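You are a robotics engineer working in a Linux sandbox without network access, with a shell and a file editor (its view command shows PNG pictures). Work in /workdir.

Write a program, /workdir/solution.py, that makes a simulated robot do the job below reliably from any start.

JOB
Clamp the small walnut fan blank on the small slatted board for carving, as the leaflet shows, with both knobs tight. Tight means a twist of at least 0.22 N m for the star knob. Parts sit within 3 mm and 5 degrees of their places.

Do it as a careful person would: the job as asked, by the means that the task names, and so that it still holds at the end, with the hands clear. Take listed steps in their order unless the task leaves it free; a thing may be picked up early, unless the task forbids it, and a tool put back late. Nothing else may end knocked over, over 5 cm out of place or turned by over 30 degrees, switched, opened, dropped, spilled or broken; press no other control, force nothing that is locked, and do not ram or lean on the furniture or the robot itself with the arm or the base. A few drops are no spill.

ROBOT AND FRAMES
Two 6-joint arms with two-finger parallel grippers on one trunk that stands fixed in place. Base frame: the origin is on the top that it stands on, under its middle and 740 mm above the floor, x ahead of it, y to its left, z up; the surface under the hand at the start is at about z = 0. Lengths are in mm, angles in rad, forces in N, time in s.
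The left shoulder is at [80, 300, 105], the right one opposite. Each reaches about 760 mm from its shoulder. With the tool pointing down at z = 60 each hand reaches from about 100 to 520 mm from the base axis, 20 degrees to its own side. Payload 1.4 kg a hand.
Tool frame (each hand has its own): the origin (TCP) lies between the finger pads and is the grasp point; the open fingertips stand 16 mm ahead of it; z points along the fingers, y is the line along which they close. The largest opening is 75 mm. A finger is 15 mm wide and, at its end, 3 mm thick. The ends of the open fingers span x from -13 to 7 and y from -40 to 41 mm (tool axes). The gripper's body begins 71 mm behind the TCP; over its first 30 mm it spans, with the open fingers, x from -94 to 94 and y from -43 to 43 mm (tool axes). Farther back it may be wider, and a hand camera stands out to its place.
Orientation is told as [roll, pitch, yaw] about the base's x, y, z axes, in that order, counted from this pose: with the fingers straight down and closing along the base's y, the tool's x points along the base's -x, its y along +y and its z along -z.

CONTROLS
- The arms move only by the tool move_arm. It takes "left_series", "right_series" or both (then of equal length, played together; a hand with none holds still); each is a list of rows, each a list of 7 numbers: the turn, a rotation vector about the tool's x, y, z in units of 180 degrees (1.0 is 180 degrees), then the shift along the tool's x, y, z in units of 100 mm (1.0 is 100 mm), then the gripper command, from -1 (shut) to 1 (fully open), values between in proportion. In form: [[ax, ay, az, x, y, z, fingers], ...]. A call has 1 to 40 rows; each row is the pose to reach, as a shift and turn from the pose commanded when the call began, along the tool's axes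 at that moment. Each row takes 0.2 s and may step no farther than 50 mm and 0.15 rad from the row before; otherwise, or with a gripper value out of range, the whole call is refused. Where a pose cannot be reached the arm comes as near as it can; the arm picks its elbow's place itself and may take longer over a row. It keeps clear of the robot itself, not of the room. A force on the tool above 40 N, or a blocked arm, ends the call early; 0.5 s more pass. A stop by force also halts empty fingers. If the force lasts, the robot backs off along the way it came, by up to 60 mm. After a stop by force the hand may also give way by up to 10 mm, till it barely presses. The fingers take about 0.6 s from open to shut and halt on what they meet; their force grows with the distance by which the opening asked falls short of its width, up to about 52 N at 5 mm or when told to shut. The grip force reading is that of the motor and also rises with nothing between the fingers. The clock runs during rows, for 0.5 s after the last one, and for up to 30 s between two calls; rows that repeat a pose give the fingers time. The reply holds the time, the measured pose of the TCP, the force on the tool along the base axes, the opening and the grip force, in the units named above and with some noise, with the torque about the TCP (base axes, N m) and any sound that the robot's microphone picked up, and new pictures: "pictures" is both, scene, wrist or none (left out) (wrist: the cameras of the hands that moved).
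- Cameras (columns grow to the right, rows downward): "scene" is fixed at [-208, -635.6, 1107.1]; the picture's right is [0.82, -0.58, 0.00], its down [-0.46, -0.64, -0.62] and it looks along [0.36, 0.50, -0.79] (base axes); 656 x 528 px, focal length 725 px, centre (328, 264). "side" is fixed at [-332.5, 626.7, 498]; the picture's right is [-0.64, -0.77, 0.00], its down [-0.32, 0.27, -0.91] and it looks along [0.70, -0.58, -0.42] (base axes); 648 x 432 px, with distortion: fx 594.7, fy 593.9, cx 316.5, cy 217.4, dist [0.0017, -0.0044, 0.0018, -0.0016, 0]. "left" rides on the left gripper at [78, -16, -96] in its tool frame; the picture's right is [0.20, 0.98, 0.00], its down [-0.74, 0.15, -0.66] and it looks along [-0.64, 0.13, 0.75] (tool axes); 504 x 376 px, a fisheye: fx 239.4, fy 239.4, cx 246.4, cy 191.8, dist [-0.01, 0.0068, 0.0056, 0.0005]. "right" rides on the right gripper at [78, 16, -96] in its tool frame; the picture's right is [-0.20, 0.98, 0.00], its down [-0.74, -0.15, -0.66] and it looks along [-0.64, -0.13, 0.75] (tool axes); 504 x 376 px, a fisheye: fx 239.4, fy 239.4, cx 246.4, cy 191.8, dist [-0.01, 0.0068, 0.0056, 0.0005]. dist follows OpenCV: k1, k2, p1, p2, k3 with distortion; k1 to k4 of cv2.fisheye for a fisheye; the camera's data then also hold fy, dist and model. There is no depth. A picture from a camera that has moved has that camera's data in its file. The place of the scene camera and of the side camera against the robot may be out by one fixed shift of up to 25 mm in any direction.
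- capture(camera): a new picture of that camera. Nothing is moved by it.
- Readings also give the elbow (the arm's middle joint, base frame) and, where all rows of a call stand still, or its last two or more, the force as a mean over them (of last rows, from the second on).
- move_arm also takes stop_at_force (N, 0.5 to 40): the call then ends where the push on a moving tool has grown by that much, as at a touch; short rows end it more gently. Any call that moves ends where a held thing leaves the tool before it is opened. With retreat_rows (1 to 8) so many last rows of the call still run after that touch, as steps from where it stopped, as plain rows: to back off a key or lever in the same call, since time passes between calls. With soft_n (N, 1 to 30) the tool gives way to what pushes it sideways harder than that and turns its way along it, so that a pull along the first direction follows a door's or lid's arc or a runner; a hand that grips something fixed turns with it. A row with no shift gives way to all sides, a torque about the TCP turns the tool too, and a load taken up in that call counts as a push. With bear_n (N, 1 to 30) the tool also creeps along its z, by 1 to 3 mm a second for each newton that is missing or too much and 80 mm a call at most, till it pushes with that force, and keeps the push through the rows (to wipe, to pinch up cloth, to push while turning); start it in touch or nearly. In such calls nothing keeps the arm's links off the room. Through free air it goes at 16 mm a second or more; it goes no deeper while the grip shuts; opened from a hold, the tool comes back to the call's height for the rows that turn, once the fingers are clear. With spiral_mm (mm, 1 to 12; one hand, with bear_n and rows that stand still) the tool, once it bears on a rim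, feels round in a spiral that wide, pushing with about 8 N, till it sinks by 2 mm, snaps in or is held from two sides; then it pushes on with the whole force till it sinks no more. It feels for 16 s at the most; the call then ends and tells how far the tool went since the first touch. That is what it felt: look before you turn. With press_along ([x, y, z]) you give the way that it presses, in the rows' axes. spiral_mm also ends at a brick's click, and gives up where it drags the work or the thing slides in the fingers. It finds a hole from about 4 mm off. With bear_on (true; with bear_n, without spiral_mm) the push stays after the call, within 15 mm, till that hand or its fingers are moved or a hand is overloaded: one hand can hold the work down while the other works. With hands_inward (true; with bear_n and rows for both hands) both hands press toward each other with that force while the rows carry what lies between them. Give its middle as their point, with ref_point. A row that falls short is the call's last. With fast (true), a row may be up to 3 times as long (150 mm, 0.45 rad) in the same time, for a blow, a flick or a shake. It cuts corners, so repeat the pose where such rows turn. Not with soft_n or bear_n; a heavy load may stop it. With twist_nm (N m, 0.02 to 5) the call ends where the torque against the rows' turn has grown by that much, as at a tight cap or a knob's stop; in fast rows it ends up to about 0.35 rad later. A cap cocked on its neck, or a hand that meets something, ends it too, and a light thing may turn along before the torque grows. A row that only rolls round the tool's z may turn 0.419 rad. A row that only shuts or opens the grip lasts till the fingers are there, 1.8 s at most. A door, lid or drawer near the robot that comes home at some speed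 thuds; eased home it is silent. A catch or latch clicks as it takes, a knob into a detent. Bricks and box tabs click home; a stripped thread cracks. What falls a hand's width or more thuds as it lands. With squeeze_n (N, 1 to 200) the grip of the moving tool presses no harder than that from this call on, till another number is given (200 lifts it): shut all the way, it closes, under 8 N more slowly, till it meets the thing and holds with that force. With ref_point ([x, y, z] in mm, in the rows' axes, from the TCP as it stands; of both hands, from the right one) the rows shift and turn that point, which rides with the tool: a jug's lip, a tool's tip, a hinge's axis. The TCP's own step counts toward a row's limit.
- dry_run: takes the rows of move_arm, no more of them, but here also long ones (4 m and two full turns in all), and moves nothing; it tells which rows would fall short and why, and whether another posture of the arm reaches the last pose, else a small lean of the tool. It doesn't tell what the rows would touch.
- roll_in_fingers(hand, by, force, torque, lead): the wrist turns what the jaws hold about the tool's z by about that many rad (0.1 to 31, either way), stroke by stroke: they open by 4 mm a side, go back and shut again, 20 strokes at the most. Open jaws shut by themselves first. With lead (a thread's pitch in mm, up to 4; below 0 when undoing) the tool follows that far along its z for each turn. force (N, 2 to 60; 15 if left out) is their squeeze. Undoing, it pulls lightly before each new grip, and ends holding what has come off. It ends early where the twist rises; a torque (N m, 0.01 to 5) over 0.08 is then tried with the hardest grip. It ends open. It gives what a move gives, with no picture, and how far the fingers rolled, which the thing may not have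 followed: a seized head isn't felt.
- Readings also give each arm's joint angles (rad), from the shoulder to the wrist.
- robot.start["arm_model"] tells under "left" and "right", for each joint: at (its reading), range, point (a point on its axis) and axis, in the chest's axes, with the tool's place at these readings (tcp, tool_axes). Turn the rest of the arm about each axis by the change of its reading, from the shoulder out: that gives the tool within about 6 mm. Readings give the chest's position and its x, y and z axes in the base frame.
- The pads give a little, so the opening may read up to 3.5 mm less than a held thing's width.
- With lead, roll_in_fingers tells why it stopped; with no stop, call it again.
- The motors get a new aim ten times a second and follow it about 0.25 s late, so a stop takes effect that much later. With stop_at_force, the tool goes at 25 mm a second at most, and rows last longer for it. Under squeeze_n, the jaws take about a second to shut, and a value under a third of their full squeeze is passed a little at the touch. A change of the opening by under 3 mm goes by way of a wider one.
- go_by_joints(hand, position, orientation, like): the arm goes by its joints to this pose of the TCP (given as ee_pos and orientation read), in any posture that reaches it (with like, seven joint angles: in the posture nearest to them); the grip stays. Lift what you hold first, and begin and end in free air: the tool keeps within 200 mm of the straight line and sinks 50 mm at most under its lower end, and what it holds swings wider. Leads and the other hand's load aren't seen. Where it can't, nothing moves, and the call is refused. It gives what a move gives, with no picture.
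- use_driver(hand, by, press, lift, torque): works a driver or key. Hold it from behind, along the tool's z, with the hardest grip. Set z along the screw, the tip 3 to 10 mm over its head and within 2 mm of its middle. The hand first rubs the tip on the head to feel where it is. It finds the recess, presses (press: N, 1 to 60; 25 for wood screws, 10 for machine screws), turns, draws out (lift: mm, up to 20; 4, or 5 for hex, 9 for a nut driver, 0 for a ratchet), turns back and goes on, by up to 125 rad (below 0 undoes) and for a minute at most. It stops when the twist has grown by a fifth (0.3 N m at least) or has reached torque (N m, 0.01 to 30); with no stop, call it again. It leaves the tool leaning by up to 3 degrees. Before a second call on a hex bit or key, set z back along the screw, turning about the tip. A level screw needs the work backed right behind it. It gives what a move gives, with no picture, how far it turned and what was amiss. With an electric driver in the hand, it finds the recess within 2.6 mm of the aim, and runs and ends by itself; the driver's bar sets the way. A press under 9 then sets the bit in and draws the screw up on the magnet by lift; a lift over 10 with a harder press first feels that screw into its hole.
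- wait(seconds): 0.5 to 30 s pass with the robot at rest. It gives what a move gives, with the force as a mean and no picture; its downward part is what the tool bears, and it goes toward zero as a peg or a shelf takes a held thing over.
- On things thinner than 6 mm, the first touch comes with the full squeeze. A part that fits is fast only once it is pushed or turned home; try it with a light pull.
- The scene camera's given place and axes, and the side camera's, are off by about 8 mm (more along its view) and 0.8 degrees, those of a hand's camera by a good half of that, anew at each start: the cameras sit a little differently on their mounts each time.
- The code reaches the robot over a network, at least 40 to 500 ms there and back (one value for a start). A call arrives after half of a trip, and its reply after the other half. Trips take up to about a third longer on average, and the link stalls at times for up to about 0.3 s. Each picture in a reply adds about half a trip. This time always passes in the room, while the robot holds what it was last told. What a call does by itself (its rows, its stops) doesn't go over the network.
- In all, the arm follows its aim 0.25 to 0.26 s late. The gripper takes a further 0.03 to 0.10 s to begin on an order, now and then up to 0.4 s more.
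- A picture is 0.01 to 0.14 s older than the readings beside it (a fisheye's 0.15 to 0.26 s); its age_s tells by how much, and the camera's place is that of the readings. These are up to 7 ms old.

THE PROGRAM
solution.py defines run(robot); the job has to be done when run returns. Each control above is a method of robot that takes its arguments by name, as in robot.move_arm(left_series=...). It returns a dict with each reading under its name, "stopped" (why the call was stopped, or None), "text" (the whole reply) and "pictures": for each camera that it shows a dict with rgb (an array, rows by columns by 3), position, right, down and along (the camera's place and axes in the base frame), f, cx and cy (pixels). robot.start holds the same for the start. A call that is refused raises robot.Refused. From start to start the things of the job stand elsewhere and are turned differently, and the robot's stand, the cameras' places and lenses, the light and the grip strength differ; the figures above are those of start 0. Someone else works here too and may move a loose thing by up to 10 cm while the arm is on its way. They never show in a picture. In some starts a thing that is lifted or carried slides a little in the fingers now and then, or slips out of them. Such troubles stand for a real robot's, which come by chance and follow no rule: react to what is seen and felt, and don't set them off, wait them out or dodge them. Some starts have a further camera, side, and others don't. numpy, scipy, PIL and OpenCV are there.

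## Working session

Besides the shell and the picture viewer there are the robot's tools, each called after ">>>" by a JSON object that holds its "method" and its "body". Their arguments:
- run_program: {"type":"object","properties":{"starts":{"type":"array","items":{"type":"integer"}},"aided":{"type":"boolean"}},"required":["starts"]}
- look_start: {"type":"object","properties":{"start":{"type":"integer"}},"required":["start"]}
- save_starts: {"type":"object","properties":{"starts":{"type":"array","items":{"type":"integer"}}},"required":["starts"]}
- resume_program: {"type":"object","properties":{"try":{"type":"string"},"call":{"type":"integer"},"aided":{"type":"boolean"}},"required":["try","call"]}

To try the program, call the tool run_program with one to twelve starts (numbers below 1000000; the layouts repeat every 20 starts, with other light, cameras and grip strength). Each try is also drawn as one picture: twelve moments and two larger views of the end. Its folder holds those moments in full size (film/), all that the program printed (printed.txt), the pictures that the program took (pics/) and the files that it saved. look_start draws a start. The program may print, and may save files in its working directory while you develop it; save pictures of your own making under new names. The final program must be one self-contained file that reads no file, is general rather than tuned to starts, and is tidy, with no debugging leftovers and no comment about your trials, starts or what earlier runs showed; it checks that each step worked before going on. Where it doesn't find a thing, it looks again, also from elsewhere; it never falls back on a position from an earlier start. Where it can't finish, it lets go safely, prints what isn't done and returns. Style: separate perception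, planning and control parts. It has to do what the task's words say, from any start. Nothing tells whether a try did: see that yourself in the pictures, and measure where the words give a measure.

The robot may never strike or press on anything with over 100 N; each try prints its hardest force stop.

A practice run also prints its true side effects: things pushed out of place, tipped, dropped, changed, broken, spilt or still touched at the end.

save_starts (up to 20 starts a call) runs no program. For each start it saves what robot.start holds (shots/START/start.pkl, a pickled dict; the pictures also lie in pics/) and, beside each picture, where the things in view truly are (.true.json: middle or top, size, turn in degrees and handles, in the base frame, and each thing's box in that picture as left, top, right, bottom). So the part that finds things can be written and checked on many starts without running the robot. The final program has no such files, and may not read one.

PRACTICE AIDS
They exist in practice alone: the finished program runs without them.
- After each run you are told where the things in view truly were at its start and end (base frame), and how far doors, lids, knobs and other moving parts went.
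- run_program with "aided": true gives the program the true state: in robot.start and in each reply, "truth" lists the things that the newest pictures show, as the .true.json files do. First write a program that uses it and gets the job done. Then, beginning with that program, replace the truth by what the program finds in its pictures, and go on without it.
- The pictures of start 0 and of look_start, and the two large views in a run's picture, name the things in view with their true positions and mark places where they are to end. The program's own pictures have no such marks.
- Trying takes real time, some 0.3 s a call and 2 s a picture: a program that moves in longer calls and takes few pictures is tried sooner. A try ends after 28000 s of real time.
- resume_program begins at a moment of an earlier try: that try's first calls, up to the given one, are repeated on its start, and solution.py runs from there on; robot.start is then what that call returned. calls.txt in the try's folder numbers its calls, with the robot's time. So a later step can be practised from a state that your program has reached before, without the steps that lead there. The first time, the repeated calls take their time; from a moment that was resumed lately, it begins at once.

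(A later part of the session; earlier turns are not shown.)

```bash
cd /workdir && cat src/b_models.py src/h_control.py
```

```text
from a_geometry import *

# =============================================================================
# Models: the colours and shapes of the things and of the gripper
# =============================================================================

# Bounds of log(R/G), log(B/G) and log brightness, all against the bench top.
MATERIALS = {
    "wood": ((-0.085, 0.16), (-0.20, 0.10), (-1.2, 1.2)),
    "board": ((-0.20, -0.04), (0.13, 0.32), (-2.5, -0.15)),
    "brass": ((-0.10, 0.06), (-0.45, -0.12), (-0.9, 0.9)),
    "walnut": ((-0.02, 0.16), (0.085, 0.25), (-1.9, 0.0)),
    "purple": ((-0.11, 0.25), (0.36, 1.10), (-2.3, 0.3)),
    "amber": ((0.03, 0.40), (-1.80, -0.40), (-1.4, 0.9)),
    "felt": ((-0.33, -0.15), (0.19, 0.38), (-1.2, 0.2)),
    "paper": ((-0.19, -0.02), (0.11, 0.30), (-0.3, 0.9)),
    "green cloth": ((-0.55, -0.25), (0.02, 0.22), (-2.2, 0.1)),
    "blue cloth": ((-0.80, -0.35), (0.39, 0.80), (-1.8, 0.5)),
    "yellow cloth": ((-0.10, 0.10), (-1.50, -0.25), (-1.4, 0.9)),
}
MATERIAL_NAMES = list(MATERIALS)
MATERIAL_BOUNDS = np.array(list(MATERIALS.values()), np.float32)
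SMOOTH, CREASE, PAINTED, GROOVE = range(4)


class Solid:
    """A convex body."""

    def __init__(self, vertices):
        vertices = np.asarray(vertices, float).reshape(-1, 3)
        hull = ConvexHull(vertices)
        self.vertices = vertices[hull.vertices]
        self.planes = np.unique(hull.equations.round(4), axis=0)
        self.centre = (self.vertices.min(0) + self.vertices.max(0)) / 2
        self.radius = np.linalg.norm(self.vertices - self.centre, axis=1).max()

    def distance(self, points):
        """Signed distance; it errs on the short side off edges and corners."""
        return (points @ self.planes[:, :3].T + self.planes[:, 3]).max(-1)

    def skin(self, spacing):
        """Points spread over the surface."""
        mix = np.array([(i, j, 24 - i - j) for i in range(25) for j in range(25 - i)]) / 24
        points = (mix @ self.vertices[ConvexHull(self.vertices).simplices]).reshape(-1, 3)
        points = points[np.argsort(-np.linalg.norm(points - self.centre, axis=1))]
        return points[np.unique(points // spacing, axis=0, return_index=True)[1]]

    def hides(self, eye, points, margin):
        """Which sight lines pass through the body when it is grown by margin."""
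        a = self.planes[:, :3] @ eye + self.planes[:, 3] - margin
        b = points @ self.planes[:, :3].T + self.planes[:, 3] - margin
        crossing = a / np.where(np.abs(a - b) < 1e-9, 1e-9, a - b)
        enter = np.where(a > 0, np.where(b < 0, crossing, 2.0), 0.0).max(1)
        leave = np.where((a <= 0) & (b > 0), crossing, 1.0).min(1)
        return enter < leave


def circle(radius, count=24, centre=(0, 0)):
    angles = np.arange(count) * 2 * np.pi / count
    return np.c_[np.cos(angles), np.sin(angles)] * np.reshape(radius, (-1, 1)) + centre


def rectangle(x0, x1, y0, y1):
    return np.array([[x0, y0], [x1, y0], [x1, y1], [x0, y1]], float)


def at_height(outline, z):
    return np.c_[outline, np.full(len(outline), float(z))]


def prism(outline, z0, z1):
    return np.array([at_height(outline, z0), at_height(outline, z1)])


def box(x0, x1, y0, y1, z0, z1):
    return prism(rectangle(x0, x1, y0, y1), z0, z1)


def turned(profile, count=24):
    return np.array([at_height(circle(radius, count), z) for radius, z in profile])


class Shape:
    """A rigid thing: convex solids, and sample points on the edges that a camera may see.

    A row of edges holds the point, the tangent, the normals of the two faces that meet
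    there, the outward (or darker) direction, the kind of edge and the material.
    """

    def __init__(self):
        self.solids = []
        self.edges = np.zeros((0, 17))

    def _add_edge(self, a, b, normals, outward, kind, material, spacing):
        count = max(1, round(np.linalg.norm(b - a) / spacing))
        points = a + (b - a) * ((np.arange(count)[:, None] + 0.5) / count)
        rest = np.r_[unit(b - a), *normals, unit(outward), kind, MATERIAL_NAMES.index(material)]
        self.edges = np.vstack([self.edges, np.c_[points, np.tile(rest, (count, 1))]])

    def add_body(self, rings, material, spacing, pieces=None):
        """A body through anticlockwise rings, lowest first; pieces if it is not convex."""
        ahead = np.roll(rings, -1, axis=1)
        walls = unit(np.cross(ahead[1:] - rings[:-1], rings[1:] - ahead[:-1]))
        cap = np.broadcast_to(unit(np.cross(rings[0], ahead[0]).sum(0)), rings[:1].shape)
        faces = np.concatenate([-cap, walls, cap])
        for k, i in np.ndindex(rings.shape[:2]):
            meetings = [(ahead[k, i], faces[k, i], faces[k + 1, i])]
            if k + 1 < len(rings):
                meetings.append((rings[k + 1, i], walls[k, i - 1], walls[k, i]))
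            for end, one, other in meetings:
                kind = CREASE if one @ other < 0.5 else SMOOTH
                self._add_edge(rings[k, i], end, (one, other), one + other, kind, material, spacing)
        return self.add_solids(*(pieces or [rings]))

    def add_solids(self, *pieces):
        self.solids += [Solid(piece) for piece in pieces]
        return self

    def add_border(self, path, normal, spacing, kind=PAINTED):
        """A line on a face that is darker on its right-hand side."""
        for a, b in zip(path[:-1], path[1:]):
            self._add_edge(a, b, (normal, normal), np.cross(b - a, normal), kind, "wood", spacing)
        return self

    def add_disc(self, centre, radius, up=1, dark=True):
        """The rim of a dark or light disc on a face that looks up or down."""
        ring = at_height(circle(radius * 1.01, 20, centre[:2]), centre[2])
        return self.add_border(np.vstack([ring, ring[:1]])[::-up if dark else up], EZ * up, 10)

    @cached_property
    def vertices(self):
        return np.vstack([solid.vertices for solid in self.solids])

    @cached_property
    def centre(self):
        return (self.vertices.min(0) + self.vertices.max(0)) / 2

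    @cached_property
    def radius(self):
        return np.linalg.norm(self.vertices - self.centre, axis=1).max()

    def distance(self, points):
        return np.min([solid.distance(points) for solid in self.solids], axis=0)

    def hides(self, eye, points, margin):
        return np.any([solid.hides(eye, points, margin) for solid in self.solids], axis=0)

    def edges_seen_from(self, eye):
        """The edge rows in sight, and which of them lie on an outline."""
        sight = unit(eye - self.edges[:, :3])
        one, other = (sight * self.edges[:, 6:9]).sum(1), (sight * self.edges[:, 9:12]).sum(1)
        outline = one * other < 0
        inner = (np.minimum(one, other) > 0.2) & (self.edges[:, 15] != SMOOTH)
        index = np.flatnonzero(outline | inner)
        index = index[~self.hides(eye, self.edges[index, :3] + 0.3 * self.edges[index, 12:15]
                                  + 0.3 * sight[index], -0.05)]
        return self.edges[index], outline[index]


# The board's frame: x along the fence, y from the fence toward the bushes, z from the bench.
BOARD_TOP, FENCE_TOP, STUD_TOP = 27.0, 39.1, 68.5
FENCE_FACE = -55.2
FAN_CENTRE = np.array([0.0, -54.5])
BUSHES = [FAN_CENTRE + 112.9 * np.array([np.sin(a), np.cos(a)]) for a in np.radians([0, -38, 38])]
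STUDS = [np.array([-113.2, -23.1]), np.array([113.2, -23.1])]


def board_shape():
    shape = Shape().add_body(box(-160, 160, -88.4, 88.4, 0, BOARD_TOP), "board", 10)
    shape.edges = shape.edges[shape.edges[:, 2] > BOARD_TOP - 1]
    shape.edges[:, 15] = SMOOTH
    shape.add_body(box(-105.1, 105.1, FENCE_FACE - 21.8, FENCE_FACE, BOARD_TOP, FENCE_TOP), "wood", 5)
    for bush in BUSHES:
        shape.add_disc([*bush, BOARD_TOP + 0.7], 12.6, dark=False).add_disc([*bush, BOARD_TOP + 0.7], 7.0)
    for middle in np.arange(-77, 78, 14):
        groove = at_height(rectangle(-148, 148, middle - 3.3, middle + 3.3), BOARD_TOP - 0.2)
        shape.add_border(groove[[1, 0]], EZ, 25, GROOVE).add_border(groove[[3, 2]], EZ, 25, GROOVE)
    return shape.add_solids(*[prism(circle(4.5, 8, stud), BOARD_TOP, STUD_TOP) for stud in STUDS])


DOG_PEG, DOG_LENGTH = 18.0, 38.0


def dog_shape():
    """Its frame lies at the peg's end, with z toward the head."""
    shape = Shape().add_body(turned([(5.4, 0), (6.75, 2), (6.75, DOG_PEG + 1)]), "wood", 2.5)
    return shape.add_body(turned([(12, DOG_PEG + 0.2), (12, DOG_LENGTH - 2.2), (10.8, DOG_LENGTH)]), "wood", 2.5)


CLAMP_HEIGHT, CLAMP_BAR = 33.7, 11.4


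def clamp_shape():
    """Its frame lies under the hole at the level of the heel's sole, with x toward the toe."""
    back, front, toe, half, under = -35.7, -20.3, 45.7, 10.75, CLAMP_HEIGHT - CLAMP_BAR
    side = [(back, 0), (front, 0), (front, under), (toe, under), (toe, CLAMP_HEIGHT), (back, CLAMP_HEIGHT)]
    rings = np.array([[(x, y, z) for x, z in side] for y in (half, -half)], float)
    pieces = [box(back, toe, -half, half, under, CLAMP_HEIGHT), box(back, front, -half, half, 0, under + 1)]
    shape = Shape().add_body(rings, "purple", 4, pieces)
    return shape.add_disc([0, 0, CLAMP_HEIGHT], 4.3).add_disc([0, 0, under], 4.3, up=-1)


KNOB_HUB, KNOB_HEIGHT = 12.8, 26.2


def knob_shape():
    """Its frame lies in the mouth of the thread, with z toward the star and x through a lobe."""
    star, bevel = 16.45 + 1.83 * np.cos(np.arange(48) * np.pi / 4), 1.15
    rings = turned([(star - bevel, KNOB_HUB), (star, KNOB_HUB + bevel),
                    (star, KNOB_HEIGHT - bevel), (star - bevel, KNOB_HEIGHT)], 48)
    spokes = [rings[:, (np.arange(48) - k + 2) % 24 <= 4] for k in (0, 8, 16)]
    shape = Shape().add_body(rings, "amber", 3, spokes + [rings[:, 4::8]])
    return shape.add_body(turned([(9.1, 0), (9.1, KNOB_HUB + 1)]), "amber", 2.5).add_disc([0, 0, 0], 4, up=-1)


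FAN_INNER, FAN_OUTER, FAN_HEIGHT = 44.0, 100.0, 21.7


def fan_shape():
    """Its frame lies on the underside at the centre of the arcs, with y toward their middle."""
    inner, outer, top, angles = FAN_INNER, FAN_OUTER, FAN_HEIGHT, np.linspace(0, np.pi, 49)
    arc = np.c_[np.cos(angles), np.sin(angles)]
    pieces = [prism(np.vstack([arc[k:k + 9:2] * outer, arc[[k, k + 8]] * (inner + 1.6)]), 0, top)
              for k in range(0, 48, 8)]
    return Shape().add_body(prism(np.vstack([arc * outer, arc[::-2] * inner]), 0, top), "walnut", 5, pieces)


TRAY_TOP = 9.0


def tray_shape(half_x, half_y, *blocks):
    felt = at_height(rectangle(3 - half_x, half_x - 3, 3 - half_y, half_y - 3), TRAY_TOP)
    shape = Shape().add_border(felt[[0, 3, 2, 1, 0]], EZ, 10)
    for block in blocks:
        shape.add_body(block, "wood", 6)
    return shape.add_solids(box(-half_x, half_x, -half_y, half_y, 0, TRAY_TOP - 1))


def leaflet_shape():
    """Its frame lies in the middle of its front foot, with y toward its back."""
    side = [(0, 0), (193, 0), (135, 265)]
    return Shape().add_body(np.array([[(x, y, z) for y, z in side] for x in (-210, 210)], float), "paper", 10)


FULL_OPENING = 75.0


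def finger_pieces(side, opening):
    """A finger in the tool's frame: the tapering blade and the broad root."""
    sections = [(-4, 3, 16.5), (-20, 7, 0), (-40, 16, -20), (-60, 23, -33), (-93, 27, -42), (-93, 28, -60)]
    rings = np.array([at_height(rectangle(back, 7, 0, thick), z) for back, thick, z in sections])
    rings[..., 1] = side * (rings[..., 1] + opening / 2)
    return [rings[:2], rings[1:4], rings[3:]]


def finger_outline():
    """The edges of the open fingers that the hand's camera sees against the room."""
    front = np.c_[np.full(7, 6.5), [3.0, 4.0, 5.5, 6.7, 9.3, 13.65, 17.75], [14, 8, 0, -8, -16, -26, -36]]
    tip = np.array([[5, 0.7, 17.35], [5, 1.5, 17.35]])
    back = np.c_[[-27, -20.8, -13.5, -6], np.zeros(4), [-14, -4, 6, 14]]
    shape = Shape().add_solids(palm_pieces()[1])
    for side, (path, spacing) in itertools.product((1, -1), ((front, 1.5), (tip, 0.25), (back, 1.5))):
        shape.add_border(((path + EY * FULL_OPENING / 2) * [1, side, 1])[::side], unit([1, 0, -1]), spacing)
    return shape


def palm_pieces():
    return [box(-95, 9, -44, 44, -82, -56), prism(circle(30, 8, (-44, 0)), -195, -80)]


CAMERA_MOUNT = {"left": frame(rot([-0.59962, -0.48808, 1.30386]), (78.3, -16.1, -96.0)),
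                "right": frame(rot([-0.51495, -0.63255, 1.69009]), (78.3, 16.1, -96.0))}
BOARD = board_shape()
LEAFLET = leaflet_shape()
TRAYS = (tray_shape(110, 100, box(-85, 85, -88, -54, TRAY_TOP, 28)),
         tray_shape(95, 70, box(-6, 20, 22, 48, TRAY_TOP, 31), box(-6, 20, -48, -22, TRAY_TOP, 31)))


@dataclass(eq=False)
class Kind:
    """One kind of loose part.

    folds counts the turns about its z that look alike, downs are the directions in its frame
    on which it can rest, and places are its poses on the board when the job is done. Coming
    down, it first meets the board's fittings at entry above its place. In each pair of
    settlings, the part set down the first way tips a little and rests the second way.
    """
    name: str
    shape: Shape
    material: str
    folds: int
    downs: tuple
    places: list
    entry: float
    settlings: tuple = ()

    @cached_property
    def spins(self):
        return np.array([flat_pose(0, 0, k * 2 * np.pi / self.folds) for k in range(self.folds)])

    def resting(self, down):
        """The pose in which it lies that way down on the level z = 0, with its middle over the origin."""
        R = Rotation.align_vectors([-EZ], [down])[0].as_matrix()
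        return frame(R, -np.r_[(R @ self.shape.centre)[:2], (self.shape.vertices @ R[2]).min()])

    def headings(self, down, count):
        """The resting pose at count headings, less those that look alike."""
        distinct = count if any(down[:2]) else max(count // self.folds, 1)
        return [flat_pose(0, 0, k * 2 * np.pi / count) @ self.resting(down) for k in range(distinct)]


FREE_THREAD, THREAD_PITCH = STUD_TOP - BOARD_TOP - CLAMP_HEIGHT, 1.25
DOG = Kind("bench dog", dog_shape(), "wood", 24, ((0, 0, -1), (0, 0, 1), (1, 0, 0)),
           [flat_pose(*bush, 0, BOARD_TOP - DOG_PEG) for bush in BUSHES], DOG_PEG, (((1, 0, 0.42), (1, 0, 0)),))
FAN = Kind("fan blank", fan_shape(), "walnut", 1, ((0, 0, -1),), [flat_pose(*FAN_CENTRE, 0, BOARD_TOP)],
           DOG_LENGTH - DOG_PEG)
CLAMP = Kind("clamp", clamp_shape(), "purple", 1, ((0.32, 0, -0.95), (0, 1, 0), (0, -1, 0), (0, 0, 1), (-1, 0, 0)),
             [flat_pose(*stud, yaw, BOARD_TOP) for stud, yaw in zip(STUDS, (0, np.pi))], FREE_THREAD + CLAMP_BAR)
KNOB = Kind("star knob", knob_shape(), "amber", 6, ((0, 0, -1), (0, 0, 1), (0, 0.88, -0.47), (0, 1, 0)),
            [flat_pose(*stud, 0, BOARD_TOP + CLAMP_HEIGHT) for stud in STUDS], FREE_THREAD,
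            (((0, 0.3, -1), (0, 0, -1)), ((0, 1, 0.18), (0, 1, 0))))
from g_grasps import *

# =============================================================================
# Control: moving one arm
# =============================================================================

JOINT_STICKING = np.array([0.007, 0.022, 0.026, 0.03, 0.01, 0.012])
MOST_TURN_A_CALL = 2.9


class Mishap(Exception):
    """A step did not go as planned; it may be tried again after a new look."""


def read_joints(reply, hand):
    return inverse(hand, tool_pose(reply[f"{hand}_ee_pos"], reply[f"{hand}_orientation"]))


def between(start, end, fractions):
    turn, shift = rotvec(end @ inv(start)), (end - start)[:3, 3]
    return [frame(rot(turn * k) @ start[:3, :3], start[:3, 3] + shift * k) for k in fractions]


def within_row_limits(start, end):
    step = pose_step(inv(start) @ end)
    count = int(max(np.linalg.norm(step[:3]) / 48, np.linalg.norm(step[3:]) / 0.145)) + 1
    return between(start, end, np.arange(1, count + 1) / count)


class Arm:
    """Drives one arm. aim is the pose last commanded, in the terms of the readings."""

    def __init__(self, robot, model):
        self.robot, self.model, self.hand = robot, model, model.hand
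        self.reply, self.joints, self.swing_lag = robot.start, read_joints(robot.start, model.hand), 0.0
        self.aim, self.aim_known = forward(self.hand, self.joints), False
        self.asked_opening = self.opening
        self.lead, self.trim = np.zeros(6), np.eye(4)

    @property
    def tool(self):
        return self.trim @ self.model.tool(self.joints, self.swing_lag)

    @property
    def opening(self):
        return self.reply[f"{self.hand}_gripper_width"]

    @property
    def twist(self):
        """The torque that resists a clockwise turn about the upright."""
        return self.reply[f"{self.hand}_moment"][2]

    def call(self, control, **arguments):
        """Calls one of the robot's controls, notes the readings and returns why it was stopped, if it was."""
        try:
            self.reply = control(**arguments)
        except self.robot.Refused as refusal:
            self.forget_aim()
            raise Mishap(str(refusal)) from refusal
        joints = read_joints(self.reply, self.hand)
        self.joints, self.swing_lag = joints, np.clip(self.swing_lag + (joints[0] - self.joints[0]) / 0.002, -1, 1)
        if self.reply["stopped"]:
            self.forget_aim()
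        elif any(key.startswith(f"{self.hand} hand out of reach") for key in self.reply):
            self.forget_aim()
            raise Mishap(f"the {self.hand} arm fell short")
        return self.reply["stopped"]

    def forget_aim(self):
        self.aim, self.aim_known = forward(self.hand, self.joints), False

    def rest(self):
        self.call(self.robot.wait, seconds=0.5)

    def joints_for(self, tool):
        return self.model.joints(inv(self.trim) @ tool, self.swing_lag)

    def aim_for(self, tool):
        joints = self.joints_for(tool)
        if joint_room(joints) < -0.03:
            raise Mishap(f"the {self.hand} arm does not reach")
        return forward(self.hand, np.clip(joints + self.lead, JOINT_LOW, JOINT_HIGH))

    def resettle(self, aim):
        """A short move in free air to an absolute aim, after which the aim is known again."""
        if self.call(self.robot.go_by_joints, hand=self.hand, position=aim[:3, 3].tolist(),
                     orientation=tool_angles(aim).tolist()):
            raise Mishap(self.reply["stopped"])
        self.aim, self.aim_known = aim, True

    def play(self, aims, opening=None, may_stop=False, **options):
        """Runs rows through the aims, and tells whether the call was stopped."""
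        if opening is not None:
            self.asked_opening = opening
        grip = float(np.clip(2 * self.asked_opening / FULL_OPENING - 1, -1, 1))
        path = [pose for start, end in zip([self.aim, *aims], aims) for pose in within_row_limits(start, end)]
        while path:
            steps = [pose_step(inv(self.aim) @ pose) for pose in path[:40]]
            steps = itertools.takewhile(lambda step: np.linalg.norm(step[3:]) < MOST_TURN_A_CALL, steps)
            rows = [[*(step[3:] / np.pi).tolist(), *(step[:3] / 100).tolist(), grip] for step in steps]
            self.aim, path = path[len(rows) - 1], path[len(rows):]
            if self.call(self.robot.move_arm, **{f"{self.hand}_series": rows}, **options):
                if may_stop:
                    return True
                raise Mishap(self.reply["stopped"])
        if np.linalg.norm((forward(self.hand, self.joints) - self.aim)[:3, 3]) > 45:
            self.forget_aim()
            raise Mishap(f"the {self.hand} hand is not where it was sent")
        return False

    def glide(self, aim, pace=20.0, **options):
        """A straight move to an aim, at no more than pace mm a row."""
        step = pose_step(inv(self.aim) @ aim)
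        rows = max(np.linalg.norm(step[:3]) / pace, np.linalg.norm(step[3:]) / 0.1)
        return self.play(between(self.aim, aim, eased(int(rows + min(rows, 2)) + 1)), **options)

    def move_to(self, tool, pace=20.0, **options):
        return self.glide(self.aim_for(tool), pace, **options)

    def steer(self, tool, pace=12.0):
        """Moves to a pose, learns by how much the joints fall short, and returns the miss."""
        self.move_to(tool, pace)
        self.lead = np.clip(self.lead + 0.6 * (self.joints_for(tool) - self.joints), -JOINT_STICKING, JOINT_STICKING)
        return (self.tool - tool)[:3, 3]

    def rise(self, height):
        """Goes straight up from where the hand is, as far as the arm allows."""
        here = forward(self.hand, self.joints)
        for lift in np.arange(height, 1, -4):
            if joint_room(inverse(self.hand, shifted(here, EZ * lift))) > -0.03:
                return self.glide(shifted(here, EZ * lift), 10)

    def ease(self):
        """Stops pushing down."""
        self.glide(shifted(self.aim, EZ * max((forward(self.hand, self.joints) - self.aim)[2, 3] - 1.5, 0)))

    def feel_for_hole(self):
        """Presses down lightly and feels round in a spiral until the held part sinks."""
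        self.play([self.aim] * 3, may_stop=True, bear_n=6, spiral_mm=4, press_along=(-self.aim[2, :3]).tolist())
        self.forget_aim()

    def follow(self, route, opening=None):
        """Moves along joint angles."""
        self.lead, self.trim = np.zeros(6), np.eye(4)
        if not self.aim_known:
            self.resettle(forward(self.hand, route[0]))
        poses = [forward(self.hand, q) for q in route]
        steps = np.array([pose_step(inv(a) @ b) for a, b in zip(poses, poses[1:])])
        effort = np.max([np.linalg.norm(steps[:, :3], axis=1) / 40, np.linalg.norm(steps[:, 3:], axis=1) / 0.13,
                         np.abs(np.diff(route, axis=0)).max(1) / 0.15], axis=0)
        marks = np.r_[0, np.cumsum(effort + 1e-9)]
        joints = np.array([np.interp(eased(int(marks[-1]) + 3) * marks[-1], marks, angles) for angles in np.transpose(route)])
        self.play([forward(self.hand, q) for q in joints.T], opening)

    def set_opening(self, opening, squeeze=200):
        self.play([self.aim], opening, may_stop=True, squeeze_n=squeeze)

    def photograph(self, bench):
        self.rest()
        picture = self.robot.capture(camera=self.hand)["pictures"][self.hand]
        return View(self.hand, picture, self.joints, self.swing_lag, self.opening, bench)
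```

```bash
cd /workdir && cat exp/harness.py exp/cases.py exp/hc.py exp/ed.py exp/ws.py build.py env.sh lg.sh; cat t29.py t30.py
```

```text
"runs src/k_job with logging to dbg.txt, overlays and log.pkl"
import sys,os,time;os.environ['OMP_NUM_THREADS']=os.environ['OPENBLAS_NUM_THREADS']='1'
sys.path[:0]=['/workdir/src','/workdir/exp']
from fake import *
import k_job,j_handling,i_survey,e_finding,traceback
from k_job import *
from dev import Rec,Replay
cv2.setNumThreads(1)
class S:r=None;n=0;job=None;mute=False;out='.'
def now():
    return next(o['t'] for _,_,o in S.r.log[::-1] if 't' in o)
def say(*a):
    with open(S.out+'/dbg.txt','a') as f:print('%d t%.0f'%(len(S.r.log)-1,now()),*a,file=f)
def r1(x):return str(np.round(np.array(x,float),1).tolist()).replace(', ',' ')
def deg(T):return r1(pose_step(T)*[1,1,1,57.3,57.3,57.3])
def st(arm):
    r=arm.reply;h=arm.hand;return 'F%s w%.1f'%(r1(r[h+'_force']),arm.opening)
def extra(r):return [l for l in r['text'].split('\n') if not l.startswith(('t:','stops so far','left_','right_','chest','left j','right j'))]
def vs(k,pose):
    c=apply(pose,k.shape.centre);tr=next((o['truth'] for _,_,o in S.r.log[::-1] if o.get('truth')),[]);t=[t for t in tr if KINDS.get(t['name']) is k]
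    s='%s T%d y%d'%(r1(c),np.degrees(np.arccos(np.clip(pose[2,2],-1,1))),np.degrees(yaw_of(pose)))
    if t:t=min(t,key=lambda t:np.linalg.norm(t['centre']-c));s+=' err%s T%d y%d'%(r1(c-t['centre']),t['tilt'],t['yaw'])
    return s
def pic(v,k,pose,tag):
    if not S.mute:cv2.imwrite(f'{S.out}/o{len(S.r.log)-1:03d}_{tag}.jpg',overlay(v,[(k.shape,pose),(BOARD,S.job.shop.board)],2)[...,::-1])
def after(obj,name,fn):
    f=getattr(obj,name)
    def g(*a,**k):
        o=f(*a,**k);fn(o,*a,**k);return o
    setattr(obj,name,g)
def before(obj,name,fn):
    f=getattr(obj,name)
    def g(*a,**k):
        fn(*a,**k);return f(*a,**k)
    setattr(obj,name,g)
def fitlog(tag):
    def g(f,k,pose,views,*a):say(' ',tag,k.name,len(views),'q%.2f/%d'%(f.quality,f.support),'moved',r1(apply(f.pose,k.shape.centre)-apply(pose,k.shape.centre)),vs(k,f.pose));pic(views[-1],k,f.pose,tag)
    return g
after(j_handling,'refine_part',fitlog('sight'));after(k_job,'refine_part',fitlog('check'))
after(k_job,'in_place',lambda o,k,p,pl,*a:say('   inplace',o,r1(apply(inv(pl)@p,k.shape.centre)-k.shape.centre),r1(np.degrees(rotvec(inv(pl)@p)))))
after(j_handling,'find_in_hand',lambda f,k,v,h:(say('  inhand q%.2f/%d'%(f.quality,f.support),deg(inv(v.tool)@f.pose@inv(h)),vs(k,f.pose)),pic(v,k,f.pose,'hand')))
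after(k_job,'plan_transfer',lambda o,p:say('PLAN',o[0].kind.name,o[1].hand,'goal',o[1].goal,'cost%.1f'%o[1].cost,'g',r1(o[1].grasp.tool[:3,3]),r1(o[1].grasp.tool[:3,2]),'w',o[1].grasp.width,o[1].opening,'from',vs(o[0].kind,o[1].start).split(' err')[0],'to',vs(o[0].kind,o[1].end).split(' err')[0]))
after(k_job,'plan_stroke',lambda o,*a:say('STROKE',o.hand,round(np.degrees(o.span)),r1(o.grasp.tool[:3,3]),r1(o.grasp.tool[:3,2])))
after(e_finding,'identify',lambda f,k,p,*a:f and say('   ident',k.name,'q%.2f/%d'%(f.quality,f.support),vs(k,f.pose).split(' err')[0]))
after(Workshop,'anchor',lambda o,s,arm,v:say('   anchor',o,r1((arm.tool-inv(arm.trim)@arm.tool)[:3,3])))
after(Workshop,'survey',lambda o,s:say('SURVEY',r1(s.board[:2,3]),r1(np.degrees(yaw_of(s.board))),len(s.fixtures),[p.pose is not None and r1(p.centre) for p in s.parts]))
before(Workshop,'follow_board',lambda s:s.surveyed and say('BOARD MOVED',r1(s.board[:2,3]),r1(np.degrees(yaw_of(s.board)))))
after(Workshop,'search',lambda o,s,p:say('FOUND',p.kind.name,vs(p.kind,p.pose)))
before(Workshop,'find_anywhere',lambda *a:say('ANYWHERE'))
after(Arm,'steer',lambda o,a,*x:say('    steer',r1(o)))
after(Arm,'feel_for_hole',lambda o,a:say('  SPIRAL',st(a),extra(a.reply)))
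after(Arm,'call',lambda o,a,c,**k:extra(a.reply) and 'spiral_mm' not in k and say('  NOTE',extra(a.reply)))
after(Handling,'grip',lambda o,h,*a:say('  gripped',st(h.arm)))
after(Handling,'height_over',lambda o,h,p:say('    at',r1((h.arm.tool@h.held-p)[:3,3]),st(h.arm)))
for n in ('slip_on','slip_in_fan'):after(Handling,n,lambda o,h,p:say('  home',o))
after(Handling,'start_thread',lambda o,h,p,span:say('  thread',o,round(np.degrees(span))))
TW=[]
after(Handling,'turn_about',lambda o,h,*a:TW.append(round(h.arm.twist*100)))
after(Handling,'wind',lambda o,h,s,a,b:(say('   wind',round(np.degrees(a-o)),h.part.tight,*TW),TW.clear()))
before(Mishap,'__init__',lambda s,*a:say('MISHAP',*a))
after(Job,'__init__',lambda o,s,r:setattr(S,'job',s))
import cases
def keep(tag):
    return lambda o,*a:cases.add(S.out+'/cases.pkl',dict(tag=tag,n=len(S.r.log)-1,args=a,out=o,truth=[t for _,_,o in S.r.log[-14:][::-1] for t in o.get('truth') or []]))
after(j_handling,'refine_part',keep('sight'));after(k_job,'refine_part',keep('check'));after(j_handling,'find_in_hand',keep('hand'));after(i_survey,'find_parts',keep('find'))
before(TransferPlanner,'__init__',lambda s,*a:keep('plan')(None,*a))
def run(robot,replay=None):
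    S.r=Rec(Replay(*replay,robot) if replay else robot)
    try:k_job.run(S.r);say('END',S.job.undone(),'cpu%.0f'%time.process_time())
    except SystemExit as e:print(e)
    except Exception:say('CRASH',traceback.format_exc());raise
    finally:
        if robot:S.r.save()
"pickling of perception calls (args + result + truth) so they can be re-run offline with newer code"
import pickle,sys,io
import k_job as K
NAMES=dict(DOG=K.DOG,FAN=K.FAN,CLAMP=K.CLAMP,KNOB=K.KNOB,BOARD=K.BOARD,LEAFLET=K.LEAFLET,T0=K.TRAYS[0],T1=K.TRAYS[1],STANDS=K.ROBOT_STANDS)
NAMES.update({n+'.s':NAMES[n].shape for n in ('DOG','FAN','CLAMP','KNOB')});IDS={id(v):n for n,v in NAMES.items()}
def mkview(d):
    v=K.View.__new__(K.View);vars(v).update(d);return v
def mkterrain(z):
    import zlib;return K.Terrain(heights=K.np.frombuffer(zlib.decompress(z),'f4').reshape(K.Terrain.GRID.shape[:2]))
class P(pickle.Pickler):
    def persistent_id(s,o):return IDS.get(id(o))
    def reducer_override(s,o):
        import zlib
        if isinstance(o,K.View):return mkview,({k:v for k,v in vars(o).items() if k not in ('image','colour','free','grain','fine_grain')},)
        if isinstance(o,K.Terrain):return mkterrain,(zlib.compress(o.heights.astype('f4').tobytes()),)
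        return NotImplemented
class U(pickle.Unpickler):
    def persistent_load(s,n):return NAMES[n]
def add(path,case):
    with open(path,'ab') as f:P(f).dump(case)
def load(run,*tags):
    with open(f'/workdir/runs/{run}/cases.pkl','rb') as f:
        while f.peek(1):
            c=U(f).load();c['run']=run
            if not tags or c['tag'] in tags:yield c
from fake import *
import cases,glob
cv2.setNumThreads(1)
def tru(c,k,pose):
    m=apply(pose,k.shape.centre);T=[t for t in c['truth'] if KINDS.get(t['name']) is k]
    return min(T,key=lambda t:np.linalg.norm(t['centre']-m)) if T else None
def handcases(pre='016'):
    f=f'/workdir/v/hand_{pre}.pkl'
    if not os.path.exists(f):
        out=[]
        for r in sorted(glob.glob(f'/workdir/runs/{pre}*')):
            r=r.split('/')[-1];L=pickle.load(open(f'/workdir/runs/{r}/log.pkl','rb'))
            for c in cases.load(r,'sight','hand'):
                if c['tag']=='sight':first=None;continue
                if first is None:first=c['args'][2]
                c['first']=first;c['truth']=L[c['n']][2]['truth'];out.append(c)
        cases.add(f,out)
    return cases.U(open(f,'rb')).load()
def err(c,k,pose):
    t=tru(c,k,pose)
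    if t is None:return np.zeros(4)
    return np.r_[apply(pose,k.shape.centre)-t['centre'],np.degrees(np.arccos(np.clip(pose[2,2],-1,1)))-t['tilt']]
def drop(v):
    for k in ('image','colour','free','grain'):vars(v).pop(k,None)
def edgepic(v,k,pose,others=(),masked=True,z=5,half=46,reach=3):
    line,_=visible_trace(v,k.shape,pose,others,masked);off,st=find_edges(v,line,reach)
    im=cv2.resize((255*(v.picture['rgb']/255)**.7).astype(np.uint8),None,fx=z,fy=z,interpolation=cv2.INTER_CUBIC)
    P=lambda p:tuple((((p+.5)*z-.5)*16).astype(int))
    for p,n,o,s in zip(line.pixels,line.normals,off,st):
        col=(0,255,0) if s>.6 else (0,200,255) if s>.25 else (255,0,0)
        cv2.circle(im,P(p),24,col,-1,cv2.LINE_8,4);cv2.line(im,P(p),P(p+n*o),col,1,cv2.LINE_8,4)
    c=np.clip(v.project(apply(pose,k.shape.centre)),half,[504-half,376-half]);x,y=(c*z).astype(int);h=int(half*z)
    return np.ascontiguousarray(im[y-h:y+h,x-h:x+h])
def sub(f,*pairs):
    p='/workdir/'+(f if '/' in f else 'src/'+f);s=open(p).read()
    for a,b in zip(pairs[::2],pairs[1::2]):
        if isinstance(a,tuple):
            i=s.index(a[0]);j=s.index(a[1],i+1) if a[1] else len(s);s=s[:i]+b+s[j:]
        else:
            assert s.count(a)==1,(s.count(a),a);s=s.replace(a,b)
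    open(p,'w').write(s)
"load(run) -> workshop rebuilt from a run's log (calibration cached), all views, survey views, true parts at the start"
from fake import *
import types,re
cv2.setNumThreads(1)
def load(run,fresh=False):
    path='/workdir/runs/'+run;st,V=logviews(path);s=int(run.split('start')[1]);f=f'/workdir/v/ws_{run}.pkl'
    w=Workshop(types.SimpleNamespace(start=st));C=w.calibration
    sw=[v for h in HANDS for v in [v for v in V if v.hand==h][:len(SURVEY) if int(run[:3])>13 else 7]]
    if run.startswith('004'):S=sw+[v for h in HANDS for v in [v for v in V if v.hand==h][7:22:3]]
    elif os.path.exists(path+'/dbg.txt') and (m:=re.search(r'(\d+) t\d+ SURVEY',open(path+'/dbg.txt').read())):S=[v for v in V if v.i<=int(m[1])]
    else:S=V[:24]
    if fresh or not os.path.exists(f):
        for h in HANDS:C.measure_mount([v for v in sw if v.hand==h])
        find_board(C,[C.place(v) for v in sw])
        for v in S:
            if v not in sw and (g:=sight_board(C.place(v),align_board(v,C.board),(10,.04))):C.sightings.append(g);C.solve((30,10))
        C.solve();[C.place(v) for v in S]
        fx=find_leaflet(S,[(BOARD,C.board)])+find_trays(S,[(BOARD,C.board)])
        pickle.dump(([a.values for a in C.arms.values()],C.board,[([LEAFLET,*TRAYS].index(a),b) for a,b in fx]),open(f,'wb'))
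    vals,C.board,fx=pickle.load(open(f,'rb'));w.fixtures+=[([LEAFLET,*TRAYS][a],b) for a,b in fx]
    for a,x in zip(C.arms.values(),vals):a.values=x
    for v in V:C.place(v)
    return w,V,S,[(KINDS[t['name']],t) for t in truthlist(s%20) if t['name'] in KINDS]
def hmap(t,marks=()):
    im=cv2.applyColorMap((255*np.sqrt(t.heights.clip(0,200)/200)).astype(np.uint8),cv2.COLORMAP_TURBO)[...,::-1].copy()
    for p in marks:cv2.circle(im,tuple(int(c) for c in t._cells(np.array(p))[::-1]),3,(255,255,255),-1)
    return np.ascontiguousarray(im[::-1,::-1])
RUNS=['004_start0','004_start5','004_start8','004_start12','004_start13','004_start18','007_start17','007_start9','012_start0','012_start5','012_start9','012_start18']
"concatenates src/ into solution.py; 'dev' writes the harness stub instead"
import sys,glob,re
HEAD='''"""Clamps the small walnut fan blank on the small slatted board, as the leaflet shows.

The steps are: three bench dogs into the brass bushes, the blank between the dogs and the
fence, a clamp on each stud with its toe on the blank, and a star knob screwed tight on each
clamp. All things are found with the hands' cameras, by fitting their shapes to the pictures.
"""

'''
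if sys.argv[1:]==['dev']:
    open('/workdir/solution.py','w').write("import sys;sys.path.insert(0,'/workdir/exp')\nfrom harness import run\n")
else:
    out=[]
    for f in sorted(glob.glob('/workdir/src/?_*.py')):
        out.append(re.sub(r'^from ._\w+ import \*\n+','',open(f).read()).strip('\n'))
    open('/workdir/solution.py','w').write(HEAD+'\n\n\n'.join(out)+'\n')
import runpy,dis,builtins,types
runpy.run_path('/workdir/solution.py')['run']
# undefined global names
src='\n'.join(re.sub(r'^from ._\w+ import \*\n+','',open(f).read()) for f in sorted(glob.glob('/workdir/src/?_*.py')))
code=compile(src,'all','exec');m=types.ModuleType('all_');sys.modules['all_']=m;exec(code,vars(m))
def walk(c):
    for i in dis.get_instructions(c):
        if i.opname=='LOAD_GLOBAL' and i.argval not in vars(m) and not hasattr(builtins,i.argval):print('UNDEFINED',i.argval,c.co_name)
    for k in c.co_consts:
        if isinstance(k,types.CodeType):walk(k)
walk(code);print('built ok')
R1='014_start31 014_start20 014_start21 014_start22 014_start23 014_start24 014_start26 014_start27 014_start28 014_start39 007_start17';R2='004_start0 004_start5 004_start8 004_start12 004_start13 004_start18 007_start9 012_start0 012_start5 012_start9 012_start18';export OMP_NUM_THREADS=1 OPENBLAS_NUM_THREADS=1;both(){ python3 $1 $R1 > v/a.txt 2>&1 & python3 $1 $R2 > v/b.txt 2>&1; wait; cat v/a.txt v/b.txt; }
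#!/bin/bash
# lg.sh run from to [width]
grep -v "NOTE \['stops so far[^']*'\]" runs/$1/dbg.txt | awk -v a=$2 -v b=$3 '$1>=a && $1<=b' | cut -c1-${4:-220}
import sys;sys.path.insert(0,'exp')
from hc import *
import e_finding as EF
rng=np.random.default_rng(int(sys.argv[1]));out=[]
def dist(k,a,b):return np.linalg.norm(apply(a,k.shape.vertices)-apply(b,k.shape.vertices),axis=1).mean()
for c in handcases()[int(sys.argv[1])::2]:
    k,v,_=c['args'];h=c['first'];find_in_hand(k,v,h);good,s=EF.DBG
    def rec(tag,kept,s,h):
        st=pose_step(inv(v.tool)@s.pose@inv(h))
        out.append((k.name,tag,c['run'][9:]+','+str(c['n']),dist(k,kept.pose,good.pose),dist(k,s.pose,good.pose),kept.quality,s.quality,kept.rough_quality,s.rough_quality,kept.support,s.support,np.linalg.norm(st[:3]),abs(st[4])))
    rec(0,good,s,h)
    d=(-v.tool[2,:3]*rng.uniform(3,9)+rng.normal(0,1.5,3))*[1,0,1]
    h2=inv(frame(rot(EY*rng.normal(0,.09)),d))@inv(v.tool)@good.pose;find_in_hand(k,v,h2);rec(1,*EF.DBG,h2);drop(v)
pickle.dump(out,open(f'v/t29_{sys.argv[1]}.pkl','wb'))
import pickle,numpy as np
np.set_printoptions(precision=2,suppress=True,linewidth=170)
R=pickle.load(open('v/t29_0.pkl','rb'))+pickle.load(open('v/t29_1.pkl','rb'))
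for k in sorted({r[0] for r in R}):
    a=np.array([r[3:] for r in R if r[0]==k and r[1]==0]);b=np.array([r[3:] for r in R if r[0]==k and r[1]==1])
    f=a[a[:,1]>2.5];t=b[b[:,0]>2.5]
    print(k,len(a),'false cands',len(f),'need',len(t),'slid right',(t[:,1]<2.5).sum(),'better',(t[:,1]<t[:,0]).sum(),'median errs',np.median(t[:,:2],0))
    for n,g in (('q',lambda x:x[:,3]-x[:,2]),('rough',lambda x:x[:,5]-x[:,4]),('sup',lambda x:np.log(x[:,7]/x[:,6])),('rsup',lambda x:np.log(x[:,7]/x[:,3]*x[:,5]/(x[:,6]/x[:,2]*x[:,4])))):
        print('  ',n,'false top',np.sort(g(f))[-5:],'true pct',np.percentile(g(t),[10,30,50,70,90]))
```

```bash
cd /workdir && cat src/f_routes.py src/a_geometry.py
```

```text
from e_finding import *

# =============================================================================
# Planning: free room, routes through it and places to look from
# =============================================================================

# Joint angles of the left arm while the other one works; the right arm mirrors them.
PARK = np.array([0.4, -0.3, 1.5, 1.4, 0, 0])
# Balls (centre and radius) that cover the left hand, in its tool's frame.
HAND_BALLS = np.array([(-3, 38, 6, 10), (-3, -38, 6, 10), (-12, 41, -54, 27), (-12, -41, -54, 27),
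                       (-68, 14, -60, 48), (-68, -14, -60, 48), (82, -18, -105, 18), (-44, 0, -175, 27)])


def mirrored(joints, hand):
    return joints * np.array([SIDE[hand], 1, 1, 1, SIDE[hand], SIDE[hand]])


@cache
def gripper_points(hand, opening):
    camera = Solid(box(-14, 14, -16, 16, -25, 5))
    blades, roots = ([finger_pieces(side, opening)[k] for side in (1, -1) for k in ks] for ks in ((0,), (1, 2)))
    return np.vstack([Solid(piece).skin(5) for piece in blades] + [Solid(piece).skin(12) for piece in roots]
                     + [Solid(piece).skin(22) for piece in palm_pieces()] + [apply(CAMERA_MOUNT[hand], camera.skin(12))])


def joint_room(q):
    """How far joint angles are from their limits and from a stretched elbow; negative if unreachable."""
    room = np.minimum(q - JOINT_LOW - [0, 0, 0.4, 0, 0, 0], JOINT_HIGH - q).min(-1)
    return np.nan_to_num(room, nan=-1.0)


def body_room(hand, q):
    """For each of several postures, the gap between the hand and the rest of the robot."""
    frames = link_frames(hand, q)
    shoulder, elbow, wrist = (link[:, None, :3, 3] for link in frames[1:4])
    balls = (HAND_BALLS[:, :3] * [1, SIDE[hand], 1]) @ frames[-1][:, :3, :3].transpose(0, 2, 1)
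    balls = np.concatenate([balls + frames[-1][:, None, :3, 3], wrist], axis=1)
    other = OTHER_HAND[hand]
    parked = [link[:3, 3] for link in link_frames(other, mirrored(PARK, other))]
    mast_foot = np.array([5, 0, 58])
    rods = [(mast_foot * EX, mast_foot, 52), (mast_foot, np.array([-175, 0, 600]), 33), (shoulder, elbow, 38),
            (ARM_BASE[hand] - 155 * EZ, shoulder, 47), (ARM_BASE[other] - 155 * EZ, parked[1], 47),
            (parked[1], parked[2], 60), (parked[5], parked[6], 100),
            *[(base - [0, 71, 75], base + [0, 71, -75], 46) for base in ARM_BASE.values()]]
    gaps = []
    for start, end, radius in rods:
        rod = end - start
        along = np.sum((balls - start) * rod, axis=-1, keepdims=True) / np.sum(rod ** 2, axis=-1, keepdims=True)
        gaps.append(np.linalg.norm(balls - start - along.clip(0, 1) * rod, axis=-1) - radius)
    return np.min(gaps - np.r_[HAND_BALLS[:, 3], 53], axis=(0, 2))


def posture_room(hand, q):
    """Like joint_room, but also small where the hand comes near the robot itself."""
    room = joint_room(q)
    room[room > 0] = np.minimum(room[room > 0], (body_room(hand, q[room > 0]) - 9) / 250)
    return room


def eased(count):
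    """Fractions of a move, one a row, that start and end gently."""
    speeds = np.minimum(np.minimum(np.arange(1, count + 1), np.arange(count, 0, -1)), 3)
    return np.cumsum(speeds) / speeds.sum()


def arched_route(start, goal, lift, unfold):
    """Joint angles from start to goal, raised by lift in between, and how far each is from the nearer end."""
    ends = np.array([start, goal])
    raised = ends - [0, 1, 0, 0, 0, 0] * np.minimum(lift, ends[:, 1:2] + 0.9).clip(0)
    raised[:, 2] -= (lift - (ends - raised)[:, 1]) * 0.7
    if unfold:
        raised[:, 1:3] += np.outer(np.minimum(raised[:, 2] - PARK[2], lift + 0.1).clip(0), [0.6, -1])
    corners = np.array([start, *raised, goal])
    lengths = np.r_[0, np.cumsum(np.linalg.norm(np.diff(corners, axis=0), axis=1) + 1e-6)]
    marks = np.linspace(0, lengths[-1], int(lengths[-1] / 0.04) + 2)
    return np.array([np.interp(marks, lengths, angles) for angles in corners.T]).T, np.minimum(marks, marks[::-1])


def plan_route(arm, start, goal, terrain, points):
    """The lowest route that keeps the points well clear of things; failing that, one that just does; else None."""
    if np.isnan([start, goal]).any():
        return None
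    best, least_shortfall = None, 12.0
    for lift, unfold in itertools.product(np.arange(0, 1.3, 0.1), (False, True)):
        route, travelled = arched_route(start, goal, lift, unfold)
        close, wide = terrain.headroom(arm.tool(route), points, (4, 24))
        body = body_room(arm.hand, route)
        shortfall = np.r_[np.minimum(min(close[0], close[-1]) - 2 + 100 * travelled, 22) - close,
                          (15 - wide[travelled > 0.3]) / 3, 2 * (min(body[0] - 1, body[-1] - 1, 18) - body)].max()
        if shortfall <= 0:
            return route
        if shortfall < least_shortfall:
            best, least_shortfall = route, shortfall
    return best


def hand_attitudes(tilts, turns=24, leans=8):
    """Tool rotations at every heading, upright and leaning each way."""
    axes = at_height(circle(1, leans), 0)
    tips = [np.eye(3)] + [rot(axis * tilt) for axis in axes for tilt in tilts]
    return np.array([rot(EZ * yaw) @ tip @ TOOL_DOWN for yaw in np.arange(turns) * 2 * np.pi / turns for tip in tips])


def plan_viewpoints(arm, terrain, target, distances, count, known=()):
    """Joint angles from which the hand's camera sees a target, as unlike the known ones as may be."""
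    turns = hand_attitudes((0.25, 0.5, 0.75))
    sight = unit(arm.mount[:3, 2] + 0.8 * EZ)
    tools = np.array([frame(R, target - R @ (arm.mount[:3, 3] + distance * sight)) for R in turns for distance in distances])
    joints = arm.rough_joints(tools)
    good = (posture_room(arm.hand, joints) > 0.06) & (tools[:, 2, :3] @ sight < -0.65)
    tools, joints = tools[good], joints[good]
    good = terrain.headroom(tools, gripper_points(arm.hand, FULL_OPENING), (24,))[0] > 20
    tools, joints = tools[good], joints[good]
    remoteness = np.linalg.norm(tools[:, :3] @ arm.mount[:, 3] - target, axis=1) / min(distances)
    chosen = []
    while len(joints) and len(chosen) < count:
        novelty = np.min([np.linalg.norm((joints - q) * [2, 2, 2, 1, 1, 0.5], axis=1) for q in [*known, *chosen]]
                         or [-tools[:, 2, :3] @ sight], axis=0)
        chosen.append(joints[np.argmax(novelty / remoteness ** 2)])
    return chosen
import itertools
from dataclasses import dataclass
from functools import cache, cached_property, partial

import cv2
import numpy as np
from scipy import ndimage
from scipy.spatial import ConvexHull
from scipy.spatial.transform import Rotation

# =============================================================================
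# Geometry: rigid poses and the arms' kinematics (mm, rad)
# =============================================================================

HANDS = ("left", "right")
OTHER_HAND = {"left": "right", "right": "left"}
SIDE = {"left": 1.0, "right": -1.0}
EX, EY, EZ = np.eye(3)
TOOL_DOWN = np.diag([-1.0, 1.0, -1.0])


def unit(v):
    v = np.asarray(v, float)
    return v / np.maximum(np.linalg.norm(v, axis=-1, keepdims=True), 1e-12)


def wrap(angle, period=2 * np.pi):
    return (angle + period / 2) % period - period / 2


def rot(vector):
    return cv2.Rodrigues(np.asarray(vector, float))[0]


def rotvec(R):
    return Rotation.from_matrix(R[:3, :3]).as_rotvec()


def frame(R=None, p=(0, 0, 0)):
    T = np.eye(4)
    if R is not None:
        T[:3, :3] = R
    T[:3, 3] = p
    return T


def inv(T):
    return frame(T[:3, :3].T, -T[:3, :3].T @ T[:3, 3])


def apply(T, points):
    return np.asarray(points, float) @ T[:3, :3].T + T[:3, 3]


def flat_pose(x, y, yaw, z=0.0):
    return frame(rot(EZ * yaw), (x, y, z))


def yaw_of(T):
    return np.arctan2(T[1, 0], T[0, 0])


def shifted(T, shift):
    return frame(T[:3, :3], T[:3, 3] + shift)


def angle_between(a, b):
    return np.arccos(np.clip(unit(a) @ unit(b), -1, 1))


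def step_pose(step):
    """The pose for a small step: three shifts, then a rotation vector."""
    return frame(rot(step[3:6]), step[:3])


def pose_step(T):
    return np.r_[T[:3, 3], rotvec(T)]


def carry_step(T):
    """The matrix that carries a small step from the frame T into its parent."""
    R = T[:3, :3]
    return np.block([[R, np.cross(T[:3, 3], R.T).T], [np.zeros((3, 3)), R]])


def tool_pose(position, angles):
    return frame(Rotation.from_euler("xyz", angles).as_matrix() @ TOOL_DOWN, position)


def tool_angles(T):
    return Rotation.from_matrix(T[:3, :3] @ TOOL_DOWN).as_euler("xyz")


ARM_BASE = {hand: np.array([60.0, 300.0 * SIDE[hand], 105.0]) for hand in HANDS}
SHOULDER_OUT, UPPER_ARM, FOREARM, FOREARM_BEND = 20.0, 264.0, 252.24, 0.24017
WRIST_LINK, TOOL_OFFSET = 74.0, np.array([44.0, 0.0, 166.2])
JOINT_LOW = np.array([-2.58, -1.535, 0.035, -1.535, -1.535, -2.059])
JOINT_HIGH = np.array([2.58, 2.059, 3.054, 1.535, 1.535, 2.059])
JOINT_AXES = (2, 1, 1, 1, 0, 2)


def hinge(axis, angle, origin):
    """The frame at origin, turned about its axis of that number by one angle or by many."""
    T = np.zeros(np.shape(angle) + (4, 4)) + frame(None, origin)
    i, j = (axis + 1) % 3, (axis + 2) % 3
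    T[..., i, i] = T[..., j, j] = np.cos(angle)
    T[..., j, i], T[..., i, j] = np.sin(angle), -np.sin(angle)
    return T


def link_frames(hand, q):
    """The frames after each of the six joints, then the tool's, for one posture or many."""
    origins = (ARM_BASE[hand], EX * SHOULDER_OUT, EZ * UPPER_ARM, rot(-EY * FOREARM_BEND) @ EZ * FOREARM,
               EZ * WRIST_LINK, np.zeros(3))
    steps = map(hinge, JOINT_AXES, np.moveaxis(q, -1, 0), origins)
    return list(itertools.accumulate([*steps, frame(None, TOOL_OFFSET)], np.matmul))


def forward(hand, q):
    return link_frames(hand, q)[-1]


def inverse(hand, T):
    """Elbow-up joint angles for one tool pose or many; NaN where the arm is too short."""
    R = T[..., :3, :3]
    x, y, z = np.moveaxis(T[..., :3, 3] - R @ TOOL_OFFSET - ARM_BASE[hand], -1, 0)
    swing = np.arctan2(y, x)
    cos, sin = np.cos(swing)[..., None], np.sin(swing)[..., None]
    ahead, across = cos * R[..., 0, :] + sin * R[..., 1, :], cos * R[..., 1, :] - sin * R[..., 0, :]
    pitch = np.arctan2(ahead[..., 2], R[..., 2, 2]) % (2 * np.pi)
    lean = -np.arcsin(np.clip(across[..., 2], -1, 1))
    roll = np.arctan2(across[..., 0], across[..., 1])
    out = np.hypot(x, y) - SHOULDER_OUT - WRIST_LINK * np.sin(pitch)
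    up = z - WRIST_LINK * np.cos(pitch)
    cosine = (out ** 2 + up ** 2 - UPPER_ARM ** 2 - FOREARM ** 2) / (2 * UPPER_ARM * FOREARM)
    bend = np.arccos(np.where(np.abs(cosine) < 1, cosine, np.nan))
    shoulder = np.arctan2(out, up) - np.arctan2(FOREARM * np.sin(bend), UPPER_ARM + FOREARM * cosine)
    elbow = bend + FOREARM_BEND
    return np.stack([swing, shoulder, elbow, pitch - shoulder - elbow, lean, roll], -1)
```

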